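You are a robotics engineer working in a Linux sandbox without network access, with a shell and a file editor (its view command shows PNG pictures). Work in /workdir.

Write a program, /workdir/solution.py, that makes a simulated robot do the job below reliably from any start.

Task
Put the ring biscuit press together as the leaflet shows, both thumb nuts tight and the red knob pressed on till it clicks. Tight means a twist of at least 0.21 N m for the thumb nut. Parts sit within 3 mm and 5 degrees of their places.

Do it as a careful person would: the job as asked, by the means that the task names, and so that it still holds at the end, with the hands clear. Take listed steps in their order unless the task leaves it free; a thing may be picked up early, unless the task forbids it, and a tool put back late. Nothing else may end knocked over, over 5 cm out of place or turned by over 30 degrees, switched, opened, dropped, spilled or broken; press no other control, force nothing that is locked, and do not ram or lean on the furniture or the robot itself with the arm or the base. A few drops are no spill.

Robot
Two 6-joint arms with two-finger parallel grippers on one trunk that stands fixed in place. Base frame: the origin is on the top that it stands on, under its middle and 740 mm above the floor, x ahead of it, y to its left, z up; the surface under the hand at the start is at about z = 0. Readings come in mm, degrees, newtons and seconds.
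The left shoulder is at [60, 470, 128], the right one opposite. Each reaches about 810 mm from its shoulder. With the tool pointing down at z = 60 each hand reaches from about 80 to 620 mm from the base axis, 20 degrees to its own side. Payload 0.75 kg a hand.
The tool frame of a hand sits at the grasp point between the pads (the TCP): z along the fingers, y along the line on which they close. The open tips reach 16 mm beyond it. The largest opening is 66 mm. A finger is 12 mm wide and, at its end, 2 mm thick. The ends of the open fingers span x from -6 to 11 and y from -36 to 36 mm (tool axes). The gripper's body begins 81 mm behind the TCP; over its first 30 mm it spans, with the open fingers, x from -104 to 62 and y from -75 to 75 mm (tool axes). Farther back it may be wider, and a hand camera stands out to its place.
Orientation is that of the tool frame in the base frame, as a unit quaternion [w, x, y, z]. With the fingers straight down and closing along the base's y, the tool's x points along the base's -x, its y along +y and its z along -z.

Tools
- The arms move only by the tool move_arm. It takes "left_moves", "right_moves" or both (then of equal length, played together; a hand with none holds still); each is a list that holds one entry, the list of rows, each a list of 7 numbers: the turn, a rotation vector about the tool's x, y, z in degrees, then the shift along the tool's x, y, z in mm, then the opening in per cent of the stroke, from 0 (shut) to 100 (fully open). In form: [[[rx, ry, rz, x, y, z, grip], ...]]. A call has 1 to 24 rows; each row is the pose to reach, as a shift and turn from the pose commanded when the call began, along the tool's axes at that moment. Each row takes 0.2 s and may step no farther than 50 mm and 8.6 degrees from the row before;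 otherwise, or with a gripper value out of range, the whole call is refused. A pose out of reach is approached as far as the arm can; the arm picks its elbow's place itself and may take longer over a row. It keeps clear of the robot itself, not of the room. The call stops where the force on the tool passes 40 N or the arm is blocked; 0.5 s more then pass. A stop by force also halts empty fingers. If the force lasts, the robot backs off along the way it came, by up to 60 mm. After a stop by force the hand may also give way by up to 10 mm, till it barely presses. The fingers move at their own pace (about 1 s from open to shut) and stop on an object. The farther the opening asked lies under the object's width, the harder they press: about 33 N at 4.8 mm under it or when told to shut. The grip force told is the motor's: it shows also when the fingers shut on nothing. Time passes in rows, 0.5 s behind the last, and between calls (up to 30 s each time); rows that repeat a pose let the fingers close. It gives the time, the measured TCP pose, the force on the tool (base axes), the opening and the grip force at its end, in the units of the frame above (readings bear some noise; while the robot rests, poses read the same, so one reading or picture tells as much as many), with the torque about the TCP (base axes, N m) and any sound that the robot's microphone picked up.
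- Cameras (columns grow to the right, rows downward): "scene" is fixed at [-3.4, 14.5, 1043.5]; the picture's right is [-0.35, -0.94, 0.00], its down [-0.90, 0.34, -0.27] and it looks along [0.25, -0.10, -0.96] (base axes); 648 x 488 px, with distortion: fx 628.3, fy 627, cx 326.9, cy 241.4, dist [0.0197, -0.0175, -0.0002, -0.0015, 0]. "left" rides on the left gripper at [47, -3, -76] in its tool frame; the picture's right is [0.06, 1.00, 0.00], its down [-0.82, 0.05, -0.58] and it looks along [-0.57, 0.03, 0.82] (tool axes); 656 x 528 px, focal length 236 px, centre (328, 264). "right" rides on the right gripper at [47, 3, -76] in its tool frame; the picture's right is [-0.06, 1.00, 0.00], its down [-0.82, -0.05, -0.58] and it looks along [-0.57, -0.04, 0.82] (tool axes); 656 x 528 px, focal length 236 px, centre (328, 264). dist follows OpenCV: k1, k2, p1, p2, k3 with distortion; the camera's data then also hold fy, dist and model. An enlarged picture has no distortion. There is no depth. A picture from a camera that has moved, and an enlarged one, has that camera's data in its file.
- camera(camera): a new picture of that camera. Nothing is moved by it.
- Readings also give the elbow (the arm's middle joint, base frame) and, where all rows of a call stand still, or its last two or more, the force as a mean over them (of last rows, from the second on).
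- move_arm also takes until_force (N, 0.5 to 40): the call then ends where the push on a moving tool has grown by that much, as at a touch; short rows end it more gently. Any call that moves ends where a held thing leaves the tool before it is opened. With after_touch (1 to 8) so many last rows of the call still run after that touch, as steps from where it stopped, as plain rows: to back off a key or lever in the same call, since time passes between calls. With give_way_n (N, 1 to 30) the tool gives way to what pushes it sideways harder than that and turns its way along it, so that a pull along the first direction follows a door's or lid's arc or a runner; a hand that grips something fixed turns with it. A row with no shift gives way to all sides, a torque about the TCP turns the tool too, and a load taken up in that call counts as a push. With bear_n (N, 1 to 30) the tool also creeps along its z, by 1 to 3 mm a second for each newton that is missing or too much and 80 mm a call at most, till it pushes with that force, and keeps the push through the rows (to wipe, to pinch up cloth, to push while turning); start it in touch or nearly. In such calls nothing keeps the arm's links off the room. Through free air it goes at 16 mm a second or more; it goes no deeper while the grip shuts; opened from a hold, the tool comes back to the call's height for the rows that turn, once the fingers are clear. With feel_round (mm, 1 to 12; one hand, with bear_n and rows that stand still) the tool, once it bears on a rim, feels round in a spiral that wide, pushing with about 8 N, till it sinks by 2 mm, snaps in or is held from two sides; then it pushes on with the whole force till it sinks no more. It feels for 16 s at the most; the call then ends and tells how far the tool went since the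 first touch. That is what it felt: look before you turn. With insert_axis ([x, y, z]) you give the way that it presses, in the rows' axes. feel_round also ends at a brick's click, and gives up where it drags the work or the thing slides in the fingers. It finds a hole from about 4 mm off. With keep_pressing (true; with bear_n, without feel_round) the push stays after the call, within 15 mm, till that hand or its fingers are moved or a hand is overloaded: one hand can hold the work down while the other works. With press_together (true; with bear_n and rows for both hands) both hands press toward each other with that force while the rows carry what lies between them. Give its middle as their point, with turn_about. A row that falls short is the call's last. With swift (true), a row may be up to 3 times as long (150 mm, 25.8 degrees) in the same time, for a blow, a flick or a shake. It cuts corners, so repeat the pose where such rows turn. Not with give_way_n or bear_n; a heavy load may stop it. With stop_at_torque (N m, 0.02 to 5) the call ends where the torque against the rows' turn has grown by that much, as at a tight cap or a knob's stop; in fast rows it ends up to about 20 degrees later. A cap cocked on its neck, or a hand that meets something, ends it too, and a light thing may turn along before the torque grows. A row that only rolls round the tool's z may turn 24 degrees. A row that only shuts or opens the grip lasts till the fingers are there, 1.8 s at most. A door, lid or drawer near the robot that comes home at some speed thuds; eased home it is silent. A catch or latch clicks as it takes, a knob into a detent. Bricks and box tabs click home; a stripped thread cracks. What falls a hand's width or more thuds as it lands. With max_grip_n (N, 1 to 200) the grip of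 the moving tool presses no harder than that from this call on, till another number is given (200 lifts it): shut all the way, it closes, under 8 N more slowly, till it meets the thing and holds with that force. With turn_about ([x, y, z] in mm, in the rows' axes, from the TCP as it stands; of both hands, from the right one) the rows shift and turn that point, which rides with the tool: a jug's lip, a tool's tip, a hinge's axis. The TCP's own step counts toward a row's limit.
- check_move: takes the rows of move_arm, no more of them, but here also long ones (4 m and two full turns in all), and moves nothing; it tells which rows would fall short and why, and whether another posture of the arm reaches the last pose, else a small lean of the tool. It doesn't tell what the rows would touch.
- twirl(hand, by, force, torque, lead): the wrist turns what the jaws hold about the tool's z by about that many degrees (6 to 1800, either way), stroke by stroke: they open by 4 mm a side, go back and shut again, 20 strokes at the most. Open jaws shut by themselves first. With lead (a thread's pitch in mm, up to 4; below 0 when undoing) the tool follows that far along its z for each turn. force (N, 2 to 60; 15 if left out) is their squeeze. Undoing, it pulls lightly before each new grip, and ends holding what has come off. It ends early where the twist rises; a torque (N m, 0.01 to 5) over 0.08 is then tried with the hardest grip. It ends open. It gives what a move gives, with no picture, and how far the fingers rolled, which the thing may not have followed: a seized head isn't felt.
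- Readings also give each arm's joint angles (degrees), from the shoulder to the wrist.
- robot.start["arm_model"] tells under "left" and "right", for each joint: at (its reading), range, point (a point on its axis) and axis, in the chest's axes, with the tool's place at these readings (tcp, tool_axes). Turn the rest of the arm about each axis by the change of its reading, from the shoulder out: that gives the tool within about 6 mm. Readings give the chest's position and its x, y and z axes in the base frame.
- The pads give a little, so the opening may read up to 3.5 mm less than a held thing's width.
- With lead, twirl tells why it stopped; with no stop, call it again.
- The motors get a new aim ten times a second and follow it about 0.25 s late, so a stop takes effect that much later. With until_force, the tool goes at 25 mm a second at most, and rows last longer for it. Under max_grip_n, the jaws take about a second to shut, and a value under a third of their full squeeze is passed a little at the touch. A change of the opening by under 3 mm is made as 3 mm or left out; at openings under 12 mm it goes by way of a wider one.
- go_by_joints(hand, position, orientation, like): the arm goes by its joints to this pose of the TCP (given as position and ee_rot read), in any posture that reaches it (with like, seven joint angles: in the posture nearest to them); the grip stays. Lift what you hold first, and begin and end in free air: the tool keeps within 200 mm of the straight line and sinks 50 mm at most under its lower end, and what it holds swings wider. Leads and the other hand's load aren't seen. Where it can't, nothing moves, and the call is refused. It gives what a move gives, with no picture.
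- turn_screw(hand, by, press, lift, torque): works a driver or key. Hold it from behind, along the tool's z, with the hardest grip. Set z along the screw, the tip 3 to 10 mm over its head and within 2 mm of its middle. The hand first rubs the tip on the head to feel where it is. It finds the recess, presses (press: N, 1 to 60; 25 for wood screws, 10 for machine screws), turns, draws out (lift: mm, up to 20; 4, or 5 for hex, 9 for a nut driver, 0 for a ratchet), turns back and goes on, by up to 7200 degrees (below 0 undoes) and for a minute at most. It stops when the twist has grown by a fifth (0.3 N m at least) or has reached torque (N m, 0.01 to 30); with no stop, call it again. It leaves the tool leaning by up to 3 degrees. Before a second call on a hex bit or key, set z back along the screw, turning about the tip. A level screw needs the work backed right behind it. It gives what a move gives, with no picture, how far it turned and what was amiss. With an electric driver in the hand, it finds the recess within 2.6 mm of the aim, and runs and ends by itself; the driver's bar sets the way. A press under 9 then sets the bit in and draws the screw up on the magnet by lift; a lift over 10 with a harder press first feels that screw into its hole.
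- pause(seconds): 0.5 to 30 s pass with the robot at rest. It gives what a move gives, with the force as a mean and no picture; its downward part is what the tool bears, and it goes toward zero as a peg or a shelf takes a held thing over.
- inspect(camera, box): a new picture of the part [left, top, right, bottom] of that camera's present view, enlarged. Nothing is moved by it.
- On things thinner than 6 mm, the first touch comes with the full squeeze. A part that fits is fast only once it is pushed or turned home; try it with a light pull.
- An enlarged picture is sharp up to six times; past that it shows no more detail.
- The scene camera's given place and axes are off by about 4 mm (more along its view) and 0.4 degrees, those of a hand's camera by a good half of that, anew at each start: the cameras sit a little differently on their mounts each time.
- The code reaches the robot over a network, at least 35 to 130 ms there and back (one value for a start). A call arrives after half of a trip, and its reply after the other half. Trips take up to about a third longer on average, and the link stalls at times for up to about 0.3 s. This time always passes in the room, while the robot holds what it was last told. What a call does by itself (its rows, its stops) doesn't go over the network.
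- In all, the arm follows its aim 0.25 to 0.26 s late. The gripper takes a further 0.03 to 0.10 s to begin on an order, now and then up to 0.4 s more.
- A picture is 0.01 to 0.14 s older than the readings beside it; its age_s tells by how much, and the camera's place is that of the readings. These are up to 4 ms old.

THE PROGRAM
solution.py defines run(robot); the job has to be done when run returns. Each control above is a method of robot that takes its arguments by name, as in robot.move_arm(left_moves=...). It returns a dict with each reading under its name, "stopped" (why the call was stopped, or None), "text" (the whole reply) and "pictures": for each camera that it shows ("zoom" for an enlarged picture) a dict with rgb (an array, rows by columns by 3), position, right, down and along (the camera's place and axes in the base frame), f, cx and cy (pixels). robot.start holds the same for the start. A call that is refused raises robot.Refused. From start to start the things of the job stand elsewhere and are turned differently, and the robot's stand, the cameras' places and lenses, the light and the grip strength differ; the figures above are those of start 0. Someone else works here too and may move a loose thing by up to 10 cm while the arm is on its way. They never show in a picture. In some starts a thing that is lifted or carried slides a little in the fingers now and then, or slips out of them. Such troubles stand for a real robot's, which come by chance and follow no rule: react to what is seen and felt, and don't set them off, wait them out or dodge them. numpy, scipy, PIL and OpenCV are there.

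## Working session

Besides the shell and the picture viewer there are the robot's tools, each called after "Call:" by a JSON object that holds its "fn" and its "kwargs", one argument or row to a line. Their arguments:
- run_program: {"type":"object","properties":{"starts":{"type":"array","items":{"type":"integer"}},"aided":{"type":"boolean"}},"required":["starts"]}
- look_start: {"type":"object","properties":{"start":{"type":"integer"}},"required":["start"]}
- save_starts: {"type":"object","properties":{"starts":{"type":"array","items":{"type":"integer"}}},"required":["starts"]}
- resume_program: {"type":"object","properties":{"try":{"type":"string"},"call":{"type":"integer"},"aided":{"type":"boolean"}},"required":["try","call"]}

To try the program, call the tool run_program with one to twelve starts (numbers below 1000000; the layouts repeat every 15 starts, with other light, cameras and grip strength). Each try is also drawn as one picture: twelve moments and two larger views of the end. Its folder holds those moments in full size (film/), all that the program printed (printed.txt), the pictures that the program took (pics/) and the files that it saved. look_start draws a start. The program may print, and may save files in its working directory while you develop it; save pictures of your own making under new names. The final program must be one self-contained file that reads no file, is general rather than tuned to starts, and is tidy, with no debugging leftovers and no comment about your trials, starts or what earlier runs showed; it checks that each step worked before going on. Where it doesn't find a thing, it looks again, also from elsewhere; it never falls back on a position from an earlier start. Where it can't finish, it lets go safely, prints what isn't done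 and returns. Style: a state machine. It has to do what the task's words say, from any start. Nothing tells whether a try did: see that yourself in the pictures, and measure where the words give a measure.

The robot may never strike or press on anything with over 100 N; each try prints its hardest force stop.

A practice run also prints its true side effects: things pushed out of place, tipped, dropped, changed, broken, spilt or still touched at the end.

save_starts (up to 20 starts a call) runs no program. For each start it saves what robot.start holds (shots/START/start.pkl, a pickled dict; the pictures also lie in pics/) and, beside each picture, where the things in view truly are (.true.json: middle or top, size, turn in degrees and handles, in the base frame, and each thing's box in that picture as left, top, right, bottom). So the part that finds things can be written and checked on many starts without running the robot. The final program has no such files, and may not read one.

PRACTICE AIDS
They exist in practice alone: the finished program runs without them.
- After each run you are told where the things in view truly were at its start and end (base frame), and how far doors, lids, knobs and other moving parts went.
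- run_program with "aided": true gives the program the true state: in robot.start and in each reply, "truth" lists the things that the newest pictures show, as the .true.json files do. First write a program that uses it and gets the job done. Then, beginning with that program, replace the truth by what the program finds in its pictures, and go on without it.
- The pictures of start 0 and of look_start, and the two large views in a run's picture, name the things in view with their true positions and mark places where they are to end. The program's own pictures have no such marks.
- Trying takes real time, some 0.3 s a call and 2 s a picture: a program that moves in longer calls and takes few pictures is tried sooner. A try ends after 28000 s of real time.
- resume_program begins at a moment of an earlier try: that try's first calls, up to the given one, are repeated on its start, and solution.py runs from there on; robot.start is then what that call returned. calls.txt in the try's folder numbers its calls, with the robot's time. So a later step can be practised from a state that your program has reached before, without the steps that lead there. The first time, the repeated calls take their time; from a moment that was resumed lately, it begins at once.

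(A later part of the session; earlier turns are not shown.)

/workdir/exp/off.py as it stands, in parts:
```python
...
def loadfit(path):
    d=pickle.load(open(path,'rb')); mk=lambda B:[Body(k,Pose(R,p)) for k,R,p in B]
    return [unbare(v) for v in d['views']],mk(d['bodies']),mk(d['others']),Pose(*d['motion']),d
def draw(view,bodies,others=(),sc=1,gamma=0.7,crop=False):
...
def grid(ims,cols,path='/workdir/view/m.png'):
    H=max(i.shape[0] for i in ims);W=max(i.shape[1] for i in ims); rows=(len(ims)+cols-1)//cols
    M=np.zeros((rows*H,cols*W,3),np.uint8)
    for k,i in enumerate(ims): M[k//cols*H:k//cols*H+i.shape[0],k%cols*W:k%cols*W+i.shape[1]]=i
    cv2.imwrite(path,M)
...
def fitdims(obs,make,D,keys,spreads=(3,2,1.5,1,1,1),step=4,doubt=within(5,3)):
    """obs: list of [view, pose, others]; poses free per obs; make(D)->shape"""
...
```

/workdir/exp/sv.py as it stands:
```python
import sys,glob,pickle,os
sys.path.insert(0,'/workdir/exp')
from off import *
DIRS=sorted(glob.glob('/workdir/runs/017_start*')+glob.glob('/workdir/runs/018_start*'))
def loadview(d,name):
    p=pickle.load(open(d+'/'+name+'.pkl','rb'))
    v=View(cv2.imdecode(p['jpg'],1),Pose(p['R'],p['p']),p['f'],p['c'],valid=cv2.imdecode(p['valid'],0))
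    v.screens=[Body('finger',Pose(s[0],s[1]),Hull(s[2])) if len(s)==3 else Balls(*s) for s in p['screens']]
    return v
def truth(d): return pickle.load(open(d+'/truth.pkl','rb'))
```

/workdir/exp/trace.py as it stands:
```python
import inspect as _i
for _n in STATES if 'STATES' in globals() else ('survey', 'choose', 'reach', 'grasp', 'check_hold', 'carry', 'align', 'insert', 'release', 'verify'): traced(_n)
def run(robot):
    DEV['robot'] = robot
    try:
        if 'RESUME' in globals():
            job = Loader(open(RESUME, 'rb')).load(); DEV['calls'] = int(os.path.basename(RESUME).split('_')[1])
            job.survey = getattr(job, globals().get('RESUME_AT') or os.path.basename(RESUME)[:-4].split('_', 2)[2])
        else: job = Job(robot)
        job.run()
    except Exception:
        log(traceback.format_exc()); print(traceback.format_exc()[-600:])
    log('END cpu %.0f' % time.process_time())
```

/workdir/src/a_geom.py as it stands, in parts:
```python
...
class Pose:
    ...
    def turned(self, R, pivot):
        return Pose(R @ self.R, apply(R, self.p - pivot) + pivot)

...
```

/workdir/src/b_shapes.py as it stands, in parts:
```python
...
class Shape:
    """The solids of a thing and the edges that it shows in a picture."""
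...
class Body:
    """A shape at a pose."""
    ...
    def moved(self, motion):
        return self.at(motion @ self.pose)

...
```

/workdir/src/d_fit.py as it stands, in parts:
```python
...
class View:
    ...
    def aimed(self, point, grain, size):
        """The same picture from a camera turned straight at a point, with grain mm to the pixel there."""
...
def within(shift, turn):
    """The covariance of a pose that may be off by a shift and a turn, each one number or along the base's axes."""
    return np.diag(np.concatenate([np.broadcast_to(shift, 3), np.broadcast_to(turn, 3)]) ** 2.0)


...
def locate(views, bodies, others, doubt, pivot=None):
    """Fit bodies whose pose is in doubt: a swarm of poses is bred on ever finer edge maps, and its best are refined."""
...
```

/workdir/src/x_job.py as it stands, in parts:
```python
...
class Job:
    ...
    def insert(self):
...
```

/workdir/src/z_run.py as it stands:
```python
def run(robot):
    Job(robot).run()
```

View /workdir/view/m.png

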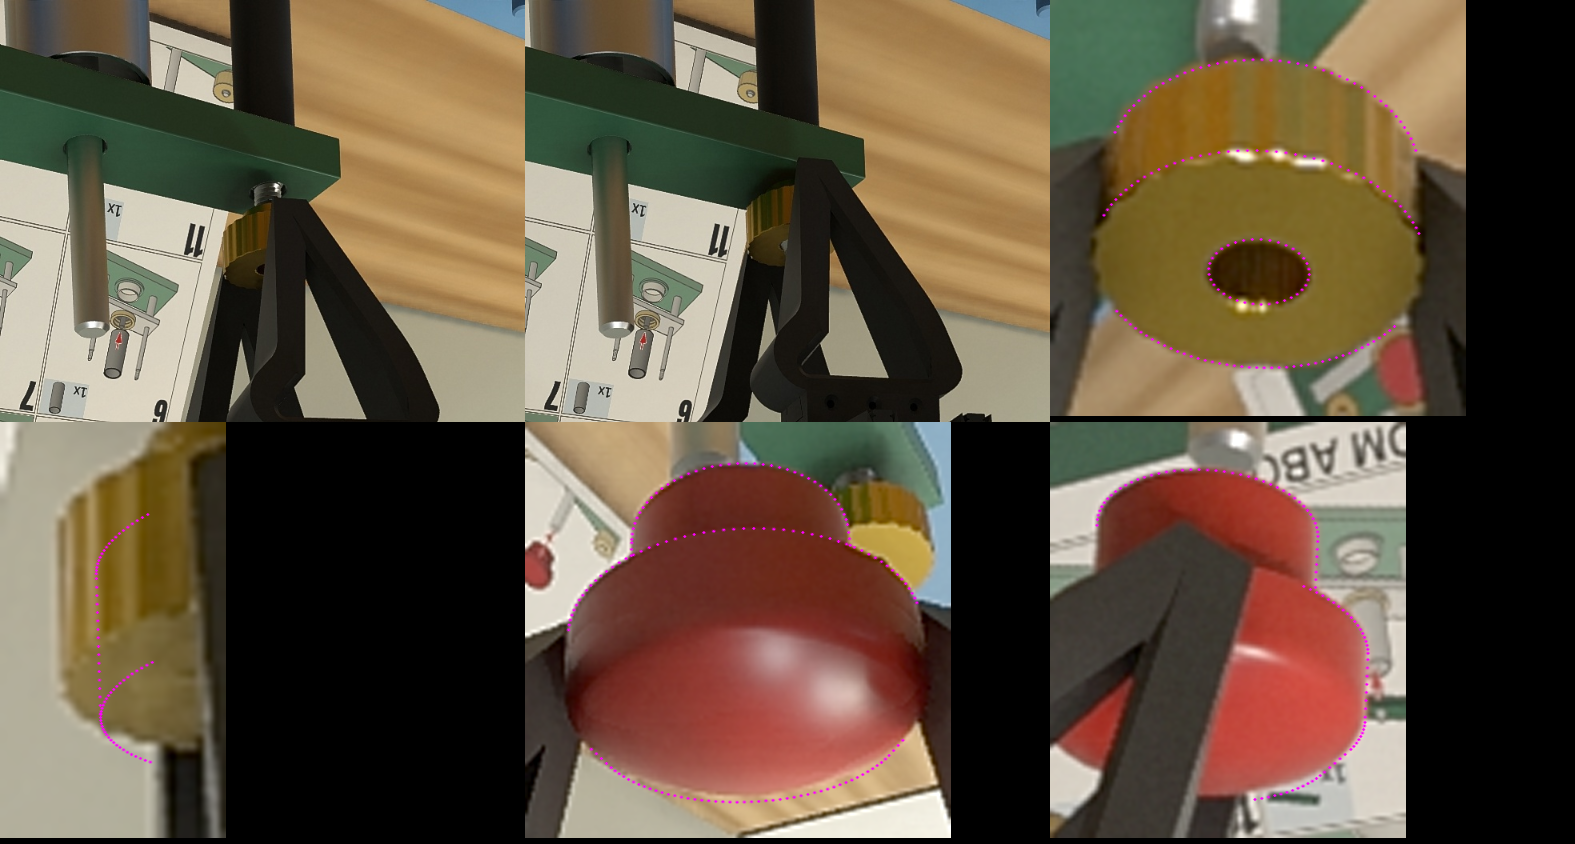

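```bash
cd /workdir; export OMP_NUM_THREADS=1 OPENBLAS_NUM_THREADS=1; python - <<'E'
import sys; sys.path.insert(0,'/workdir/exp')
from sv import *
ims=[]
def obs_of(kind):
    obs=[]
    for f in sorted(glob.glob('runs/012_start7/f*_%s.pkl'%kind)):
        V,B,O,m,d=loadfit(f)
        for v in V:
            b=B[0].moved(m); ft=locate([v],[b],O,within(2,2))
            if ft.score>0.45 and ft.count>60: obs.append([v,ft.motion@b.pose,O])
    return obs
obs=obs_of('nut'); D=dict(low=6,hole=4.2,hub=8)
mk=lambda D:Shape().turned([(D['hole'],0),(D['hub'],0),(D['hub'],D['low']),(13.75,D['low']),(13.75,16),(D['hole'],16)])
fitdims(obs,mk,D,['low','hole']); print([(o[0].tag,o[1].p[2].round(1)) for o in obs])
ims+=[draw(o[0],[Body('x',o[1],mk(D))],o[2],crop=330) for o in obs[:4]]
obs=obs_of('knob'); D=dict(a=13.5,b=16,c=24.7,d=28.5,e=31.2,f=32,h=14,R=21)
mk=lambda D:Shape().turned([(5.9,0),(D['h'],0),(D['h'],D['a']),(D['R'],D['b']),(D['R'],D['c']),(17.5,D['d']),(10,D['e']),(0,D['f']),(0,18),(5.9,18)],smooth=(5,6))
fitdims(obs,mk,D,['b','c','d','e','h']); print([(o[0].tag,o[1].p[2].round(1)) for o in obs])
ims+=[draw(o[0],[Body('x',o[1],mk(D))],o[2],crop=330) for o in obs[:4]]
for n,k,i in (('25','nut',1),('19','nut',0),('20','knob',0),('17','knob',0)):
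    d=[d for d in DIRS if d.endswith(n)][0]; t=sorted(truth(d)[k],key=lambda t:t['tilt'])[-1]; print(t['tilt'])
    ims.append(loadview(d,'left_b' if k=='nut' else 'scene').aimed(np.array(t['centre']),0.22,300).rgb[:,:,::-1])
grid(ims,4)
E
```

```text
{'low': (5.73, 0.04), 'hole': (4.26, 0.02)} scores [0.6  0.55 0.86 0.81 0.83 0.64 0.61]
[(54, np.float64(10.4)), (55, np.float64(55.6)), (56, np.float64(210.9)), (58, np.float64(203.8)), (60, np.float64(190.8)), (61, np.float64(10.5)), (62, np.float64(58.7))]
{'b': (15.45, 0.09), 'c': (24.25, 0.11), 'd': (28.0, 0.05), 'e': (31.29, 0.05), 'h': (14.08, 0.04)} scores [0.67 0.63 0.7  0.71]
[(66, np.float64(9.2)), (67, np.float64(58.4)), (68, np.float64(244.5)), (70, np.float64(222.0))]
90
46
98
180
```

View /workdir/view/m.png

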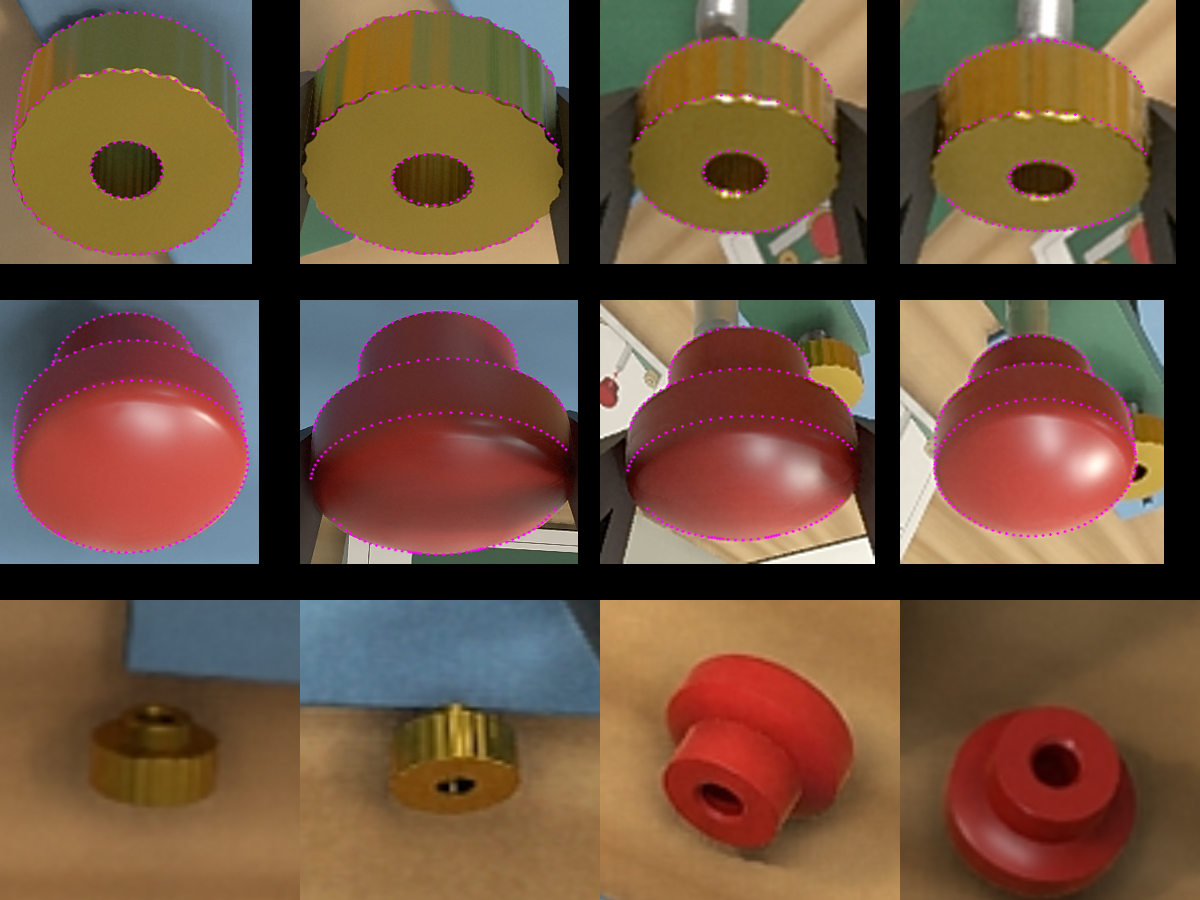

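```bash
cd /workdir && wc -l src/*.py exp/*.py && cat build.sh
```

```text
   131 src/a_geom.py
   205 src/b_shapes.py
    60 src/c_parts.py
   224 src/d_fit.py
   162 src/d_search.py
    79 src/e_kin.py
    71 src/f_model.py
   118 src/g_arm.py
   311 src/h_plan.py
   112 src/i_rig.py
   212 src/x_job.py
    98 src/y_dev.py
     2 src/z_run.py
    18 exp/aided.py
    52 exp/base.py
    36 exp/col.py
    27 exp/collect.py
    27 exp/det.py
    30 exp/dims.py
    26 exp/e1.py
    31 exp/e2.py
    30 exp/e3.py
    24 exp/e3b.py
    14 exp/e4.py
    22 exp/e5.py
    50 exp/mock.py
    48 exp/off.py
    60 exp/off_old.py
     4 exp/short.py
    10 exp/sv.py
    16 exp/t1.py
    84 exp/t2.py
    13 exp/trace.py
  2407 total
#!/bin/bash
# ./build.sh            -> final solution.py ; ./build.sh dev [extra files] -> with logging
cd /workdir
if [ "$1" = dev ]; then shift; cat src/[a-x]_*.py src/y_dev.py "$@" exp/trace.py > solution.py
else cat src/[a-x]_*.py src/z_run.py > solution.py; fi
python -m py_compile solution.py
```

```bash
cd /workdir && cat src/a_geom.py src/b_shapes.py src/c_parts.py
```

```text
from functools import cached_property, lru_cache
from itertools import islice

import cv2
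import numpy as np
from scipy.spatial import ConvexHull
from scipy.spatial.transform import Rotation

X, Y, Z = np.eye(3)
SKEW = np.array([np.cross(np.eye(3), axis).ravel() for axis in (X, Y, Z)])


# ---------------------------------------------------------------- geometry

def unit(v):
    v = np.asarray(v, float)
    return v / np.maximum(norm(v), 1e-12)[..., None]


def norm(v):
    return np.sqrt(np.einsum('...i,...i', v, v))


def rot(vector):
    """Rotation matrix of a rotation vector in degrees; a stack of vectors gives a stack of matrices."""
    vector = np.radians(np.asarray(vector, float))
    if vector.ndim == 1:
        return cv2.Rodrigues(vector)[0]
    turn = norm(vector)[:, None, None] + 1e-12
    skew = (vector @ SKEW).reshape(-1, 3, 3) / turn
    return np.eye(3) + np.sin(turn) * skew + (1 - np.cos(turn)) * skew @ skew


def about(axis, degrees):
    return rot(np.multiply.outer(degrees, axis))


def rotvec(R):
    return np.degrees(Rotation.from_matrix(R).as_rotvec())


def angle(a, b):
    return np.degrees(np.arccos(np.clip(np.sum(unit(a) * unit(b), -1), -1, 1)))


def swing(a, b):
    """The smallest rotation that takes direction a to direction b."""
    axis = np.cross(unit(a), unit(b))
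    if norm(axis) < 1e-9:
        axis = np.cross(a, X if abs(unit(a)[0]) < 0.9 else Y)
    return about(unit(axis), angle(a, b))


def heading(v):
    return np.degrees(np.arctan2(v[..., 1], v[..., 0]))


def level(azimuth):
    turn = np.radians(azimuth)
    return np.stack([np.cos(turn), np.sin(turn), 0 * turn], -1)


def flat(v):
    return v * np.array([1, 1, 0])


def ramp(values, low, high):
    return np.clip((values - low) / (high - low), 0, 1)


def wrap(degrees):
    return (degrees + 180.0) % 360.0 - 180.0


def apply(R, v):
    return (R @ v[..., None])[..., 0]


class Pose:
    """A rigid transform, or a stack of them; p is in mm."""

    def __init__(self, R=np.eye(3), p=(0, 0, 0)):
        self.R, self.p = np.asarray(R, float), np.asarray(p, float)
        if self.R.shape[:-2] != self.p.shape[:-1]:
            count = np.broadcast_shapes(self.R.shape[:-2], self.p.shape[:-1])
            self.R, self.p = np.broadcast_to(self.R, count + (3, 3)), np.broadcast_to(self.p, count + (3,))

    @staticmethod
    def join(poses):
        return Pose(np.concatenate([pose.R.reshape(-1, 3, 3) for pose in poses]),
                    np.concatenate([pose.p.reshape(-1, 3) for pose in poses]))

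    def __getitem__(self, index):
        return Pose(self.R[index], self.p[index])

    def __len__(self):
        return len(self.p)

    def __matmul__(self, other):
        return Pose(self.R @ other.R, apply(self.R, other.p) + self.p)

    def __call__(self, points):
        origin = self.p if self.p.ndim == 1 or np.ndim(points) == 1 else self.p[:, None]
        return np.asarray(points, float) @ np.swapaxes(self.R, -1, -2) + origin

    def local(self, points):
        return (np.asarray(points, float) - self.p) @ self.R

    def inv(self):
        back = np.swapaxes(self.R, -1, -2)
        return Pose(back, -apply(back, self.p))

    def shifted(self, shift):
        return Pose(self.R, self.p + shift)

    def turned(self, R, pivot):
        return Pose(R @ self.R, apply(R, self.p - pivot) + pivot)

    def toward(self, other, share):
        return Pose(about(rotvec(other.R @ self.R.T), share) @ self.R,
                    self.p + np.multiply.outer(share, other.p - self.p))

    def gap(self, other):
        """Distance (mm) and turn (degrees) to another pose."""
        return norm(other.p - self.p), norm(rotvec(other.R @ np.swapaxes(self.R, -1, -2)))

    @property
    def axis(self):
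        return self.R[..., 2]


# ---------------------------------------------------------------- shapes

def slab(start, step, low, high):
    """Where rays start + t * step lie between two bounds, as an interval of t."""
    step = np.where(np.abs(step) < 1e-9, 1e-9, step)
    a, b = (low - start) / step, (high - start) / step
    return np.minimum(a, b), np.maximum(a, b)


def disc(start, step, centre, radius):
    """Where rays lie within a circle of the xy plane, as an interval of t."""
    ox, oy = start[:, 0] - centre[0], start[:, 1] - centre[1]
    a = step[:, 0] ** 2 + step[:, 1] ** 2 + 1e-12
    b = (ox * step[:, 0] + oy * step[:, 1]) / a
    square = b * b - (ox * ox + oy * oy - radius * radius) / a
    root = np.sqrt(np.maximum(square, 0))
    return np.where(square > 0, -b - root, np.inf), np.where(square > 0, -b + root, -np.inf)


def line_points(a, b, out, spacing):
    count = max(int(norm(b - a) / spacing), 1)
    points = a + np.outer((np.arange(count) + 0.5) / count, b - a)
    return points, np.tile(unit(b - a), (count, 1)), np.tile(out, (count, 1))


class Solid:
    """An upright prism: a disc (size is its radius) or a rectangle (size: half sides), with round holes."""

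    def __init__(self, size, low, high, centre=(0, 0), holes=()):
        self.size, self.low, self.high = size, low, high
        self.centre, self.holes = np.array(centre, float), holes
        self.round = np.isscalar(size)

    def blocks(self, start, step):
        near, far = slab(start[:, 2], step[:, 2], self.low, self.high)
        spans = [disc(start, step, self.centre, self.size)] if self.round else [
            slab(start[:, i] - self.centre[i], step[:, i], -self.size[i], self.size[i]) for i in (0, 1)]
        for a, b in spans + [(0.0, 1.0)]:
            near, far = np.maximum(near, a), np.minimum(far, b)
        hit = near < far
        for centre, radius in self.holes:
            a, b = disc(start, step, centre, radius)
            hit &= ~((a <= near) & (b >= far))
        return hit

    def distance(self, points):
        """Signed distance of points."""
        aside = points[..., :2] - self.centre
        up = np.maximum(self.low - points[..., 2], points[..., 2] - self.high)
        if self.round:
            sides = [np.hypot(aside[..., 0], aside[..., 1]) - self.size, up]
        else:
            sides = [np.abs(aside[..., 0]) - self.size[0], np.abs(aside[..., 1]) - self.size[1], up]
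        for centre, radius in self.holes:
            sides[0] = np.maximum(sides[0], radius - norm(points[..., :2] - centre))
        return np.sqrt(sum(np.maximum(s, 0) ** 2 for s in sides)) + np.minimum(np.maximum.reduce(sides), 0)


class Shape:
    """The solids of a thing and the edges that it shows in a picture."""

    def __init__(self):
        self.solids, self.rings, self.walls, self.lines, self.fillets = [], [], [], [], []
        self.low, self.high = np.full(3, np.inf), np.full(3, -np.inf)

    def add(self, solid):
        self.solids.append(solid)
        self.low = np.minimum(self.low, [*(solid.centre - solid.size), solid.low])
        self.high = np.maximum(self.high, [*(solid.centre + solid.size), solid.high])

    def turned(self, profile, centre=(0, 0), smooth=()):
        """Add a turned body. The (radius, z) profile runs out along the bottom, up the outside and back in.
        The corners listed in smooth show only where they are the outline."""
        points = np.array(profile, float)
        for i, point in enumerate(points):
            before, after = points[i - 1], points[(i + 1) % len(points)]
            normals = [unit([d[1], -d[0]]) for d in (point - before, after - point)]
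            if point[0] > 0:
                self.rings.append((centre, point, normals, i in smooth))
            if normals[1][0] > 0.05:
                self.walls.append((centre, point, after, normals[1]))
        heights = np.unique(points[:, 1])
        for low, high in zip(heights, heights[1:]):
            radii = sorted(min(np.interp([low, high], *np.array(sorted([a[::-1], b[::-1]], key=tuple)).T))
                           for a, b in zip(points, np.roll(points, -1, 0))
                           if min(a[1], b[1]) <= low and max(a[1], b[1]) >= high)
            holes = [(centre, radii[0])] if radii[0] > 0 else []
            self.add(Solid(radii[-1], low, high, centre, holes))
        return self

    def plate(self, length, width, height, holes=(), fillet=0.0, feet=0.0):
        """Add a plate that stands on z = 0; holes are (x, radius) along its middle line."""
        half, middle = np.array([length, width, height - feet]) / 2, Z * (height + feet) / 2
        for along in range(3):
            i, j = [k for k in range(3) if k != along]
            for a, b in ((1, 1), (1, -1), (-1, 1), (-1, -1)):
                first, second, reach = np.eye(3)[i] * a, np.eye(3)[j] * b, np.eye(3)[along] * (half - fillet)
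                at = middle + (first + second) * (half - fillet)
                (self.fillets if fillet else self.lines).append((at - reach, at + reach, first, second, fillet))
        for x, radius in holes:
            for z, face in ((0, -1), (height, 1)):
                self.rings.append(((x, 0), np.array([radius, z]), [np.array([-1, 0]), np.array([0, face])], False))
        shave = 0.3 * fillet
        self.add(Solid(half[:2] - shave, 0, height - shave, holes=[((x, 0), r) for x, r in holes]))
        return self

    def edges(self, eye, spacing):
        """Points on the edges that face an eye, with their tangents and the directions out of the solid."""
        found = []
        for centre, (radius, z), normals, smooth in self.rings:
            count = max(int(2 * np.pi * radius / spacing), 10)
            turn = (np.arange(count) + 0.5) * 2 * np.pi / count
            radial = np.stack([np.cos(turn), np.sin(turn), 0 * turn], 1)
            points = radial * radius + [centre[0], centre[1], z]
            faces = [radial * n[0] + Z * n[1] for n in normals]
            front = [np.sum(face * (eye - points), 1) > 0 for face in faces]
            keep = front[0] ^ front[1] if smooth else front[0] | front[1]
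            tangents = np.stack([-radial[:, 1], radial[:, 0], 0 * turn], 1)
            found.append((points[keep], tangents[keep], unit(faces[0] + faces[1])[keep]))
        for centre, a, b, normal in self.walls:
            to_eye = eye - [centre[0], centre[1], a[1]]
            cosine = (a[0] - to_eye[2] * normal[1] / normal[0]) / max(np.hypot(*to_eye[:2]), 1e-6)
            if abs(cosine) < 1:
                for side in (1, -1):
                    radial = level(heading(to_eye) + side * np.degrees(np.arccos(cosine)))
                    ends = [radial * r + [centre[0], centre[1], z] for r, z in (a, b)]
                    found.append(line_points(*ends, radial * normal[0] + Z * normal[1], spacing))
        for a, b, first, second, _ in self.lines:
            if max(first @ (eye - a), second @ (eye - a)) > 0:
                found.append(line_points(a, b, unit(first + second), spacing))
        for a, b, first, second, radius in self.fillets:
            u, v = first @ (eye - a), second @ (eye - a)
            if u * v < 0:
                out = unit(first * abs(v) + second * abs(u))
                found.append(line_points(a + radius * out, b + radius * out, out, spacing))
        return [np.concatenate(part) for part in zip(*found)]

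    def blocks(self, start, step):
        return np.logical_or.reduce([solid.blocks(start, step) for solid in self.solids])

    def distance(self, points):
        return np.minimum.reduce([solid.distance(points) for solid in self.solids])


class Hull:
    """A convex shape. Of its outline, only what lies beyond a given z is taken for an edge."""

    def __init__(self, corners, beyond=-np.inf):
        self.hull, self.beyond = ConvexHull(corners), beyond
        self.planes = self.hull.equations
        self.low, self.high = self.hull.min_bound, self.hull.max_bound

    def edges(self, eye, spacing):
        front = self.planes[:, :3] @ eye + self.planes[:, 3] > 0
        found = []
        for face in np.flatnonzero(front):
            for k, beside in enumerate(self.hull.neighbors[face]):
                if not front[beside]:
                    a, b = self.hull.points[np.delete(self.hull.simplices[face], k)]
                    found.append(line_points(a, b, unit(self.planes[face, :3] + self.planes[beside, :3]), spacing))
        points, tangents, outs = [np.concatenate(part) for part in zip(*found or [np.zeros((3, 0, 3))])]
        keep = points[:, 2] > self.beyond
        return points[keep], tangents[keep], outs[keep]

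    def blocks(self, start, step):
        height, rate = start @ self.planes[:, :3].T + self.planes[:, 3], step @ self.planes[:, :3].T
        crossing = -height / np.where(np.abs(rate) < 1e-9, 1e-9, rate)
        near, far = np.where(rate < 0, crossing, 0).max(1), np.where(rate >= 0, crossing, 1).min(1)
        return np.maximum(near, 0) < np.minimum(far, 1)

    def distance(self, points):
        return (points @ self.planes[:, :3].T + self.planes[:, 3]).max(-1)


class Body:
    """A shape at a pose."""

    def __init__(self, kind, pose, shape=None):
        self.kind, self.pose, self.shape = kind, pose, shape or SHAPES[kind]
        self.centre = (self.shape.low + self.shape.high) / 2
        self.radius = norm(self.shape.high - self.centre)

    def at(self, pose):
        return Body(self.kind, pose, self.shape)

    def moved(self, motion):
        return self.at(motion @ self.pose)

    def blocks(self, points, eye):
        """Which points the body hides from an eye."""
        rays, to_middle = eye - points, self.middle - points
        along = np.clip(np.sum(rays * to_middle, 1) / np.sum(rays * rays, 1), 0, 1)
        hidden = norm(to_middle - rays * along[:, None]) < self.radius
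        if hidden.any():
            hidden[hidden] = self.shape.blocks(self.pose.local(points[hidden]), rays[hidden] @ self.pose.R)
        return hidden

    def distance(self, points):
        return self.shape.distance(self.pose.local(points))

    @property
    def middle(self):
        return self.pose(self.centre)


# ---------------------------------------------------------------- the press and its parts (mm)

POST_X, POST_TOP, PITCH = 62.0, 200.0, 1.25


def stand_shape():
    shape = Shape().plate(190, 110, 19, fillet=3.5, feet=2.6).turned([(27.3, 19), (33, 19), (33, 22.8), (27.3, 22.8)])
    for x in (-POST_X, POST_X):
        shape.turned([(0, 19), (9, 19), (9, 75), (5, 75), (5, 181.5), (3.9, 181.5), (3.9, 197.5), (2.9, POST_TOP),
                      (0, POST_TOP)], (x, 0), smooth=(5, 6))
    return shape


SHAPES = {
    'stand': stand_shape(),
    'dish': Shape().turned([(0, 0), (25, 0), (25, 18), (22, 18), (22, 3), (0, 3)]),
    'yoke': Shape().plate(156, 58, 10, [(-POST_X, 5.5), (0, 24), (POST_X, 5.5)]),
    'cup': Shape().turned([(15.5, 0), (23.5, 0), (23.5, 14), (28, 14), (28, 23), (21.7, 23), (20.6, 21.5),
                           (20.6, 3.5), (15.5, 3.5)]),
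    'die': Shape().turned([(16.6, 0), (20, 0), (20, 4.4), (16.6, 4.4)])
                  .turned([(0, 0), (5.8, 0), (5.8, 30), (0, 30)]),
    'barrel': Shape().turned([(18.2, 0), (20, 0), (20, 88), (18.2, 88)]),
    'plunger': Shape().turned([(0, 0), (17.2, 0), (17.2, 15), (5, 15), (5, 127), (3.8, 128), (0, 128)]),
    'sleeve': Shape().turned([(5.5, 0), (9, 0), (9, 85), (5.5, 85)]),
    'bridge': Shape().plate(156, 30, 12, [(-POST_X, 5.5), (0, 6), (POST_X, 5.5)]),
    'nut': Shape().turned([(4.2, 0), (8, 0), (8, 6), (13.8, 6), (13.8, 16), (4.2, 16)]),
    'knob': Shape().turned([(5.9, 0), (14, 0), (14, 13.5), (21, 16), (21, 24.7), (17.5, 28.5), (10, 31.2), (0, 32),
                            (0, 18), (5.9, 18)], smooth=(4, 5, 6)),
    'board': Shape().plate(220, 220, 8, fillet=1.5),
    'leaflet': Hull(np.array([(x, y, z) for x, z in ((-96, 0), (38, 265), (96, 0)) for y in (-210, 210)])),
}


class Kind:
    """How a part is handled. seat: the height of its bottom when in place. width: what the fingers span.
    holds: heights of the pads on it, or for a plate places along it, best first. gates: heights over the seat
    where it has to find a hole or a post. lean: the range of the tool's tilt from its axis when it is put in place.
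    rests: tilts at which it may be put down. reversible: whether either end may be up."""

    def __init__(self, seat, width, holds, gates, lean=(0, 95), rests=(0,), reversible=False, plate=False):
        self.seat, self.width, self.holds, self.gates, self.lean = seat, width, holds, gates, lean
        self.rests, self.reversible, self.plate = rests, reversible, plate


KINDS = {
    'dish': Kind(19, 50, (14, 17, 9), (4,), rests=(0, 90)),
    'yoke': Kind(75, 58, (0, -8, 8, -16, 16), (125, 107), lean=(-45, 45), reversible=True, plate=True),
    'cup': Kind(71, 56, (24.5, 26), (14,), rests=(0, 80)),
    'die': Kind(74.5, 11.6, (27, 24), (19.5,), rests=(0, 65)),
    'barrel': Kind(79, 40, (66, 55, 44, 76), (25, 15), reversible=True),
    'plunger': Kind(104.5, 10, (85, 100, 75), (62.5,), rests=(0, 84)),
    'sleeve': Kind(85, 18, (68, 55, 43), (115, 97), reversible=True),
    'bridge': Kind(170, 30, (0, -8, 8), (62.5, 30, 12), lean=(-45, 45), reversible=True, plate=True),
    'nut': Kind(195, 27.6, (12, 14, 10), (5,), lean=(0, 65), rests=(0, 90)),
    'knob': Kind(218, 42, (21, 19), (14.5,), rests=(0, 66, 80, 90)),
}
LEAFLET_ORDER = [('dish', 0), ('yoke', 0), ('cup', 0), ('die', 0), ('barrel', 0), ('plunger', 0), ('sleeve', -1),
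                 ('sleeve', 1), ('bridge', 0), ('nut', -1), ('nut', 1), ('knob', 0)]
```

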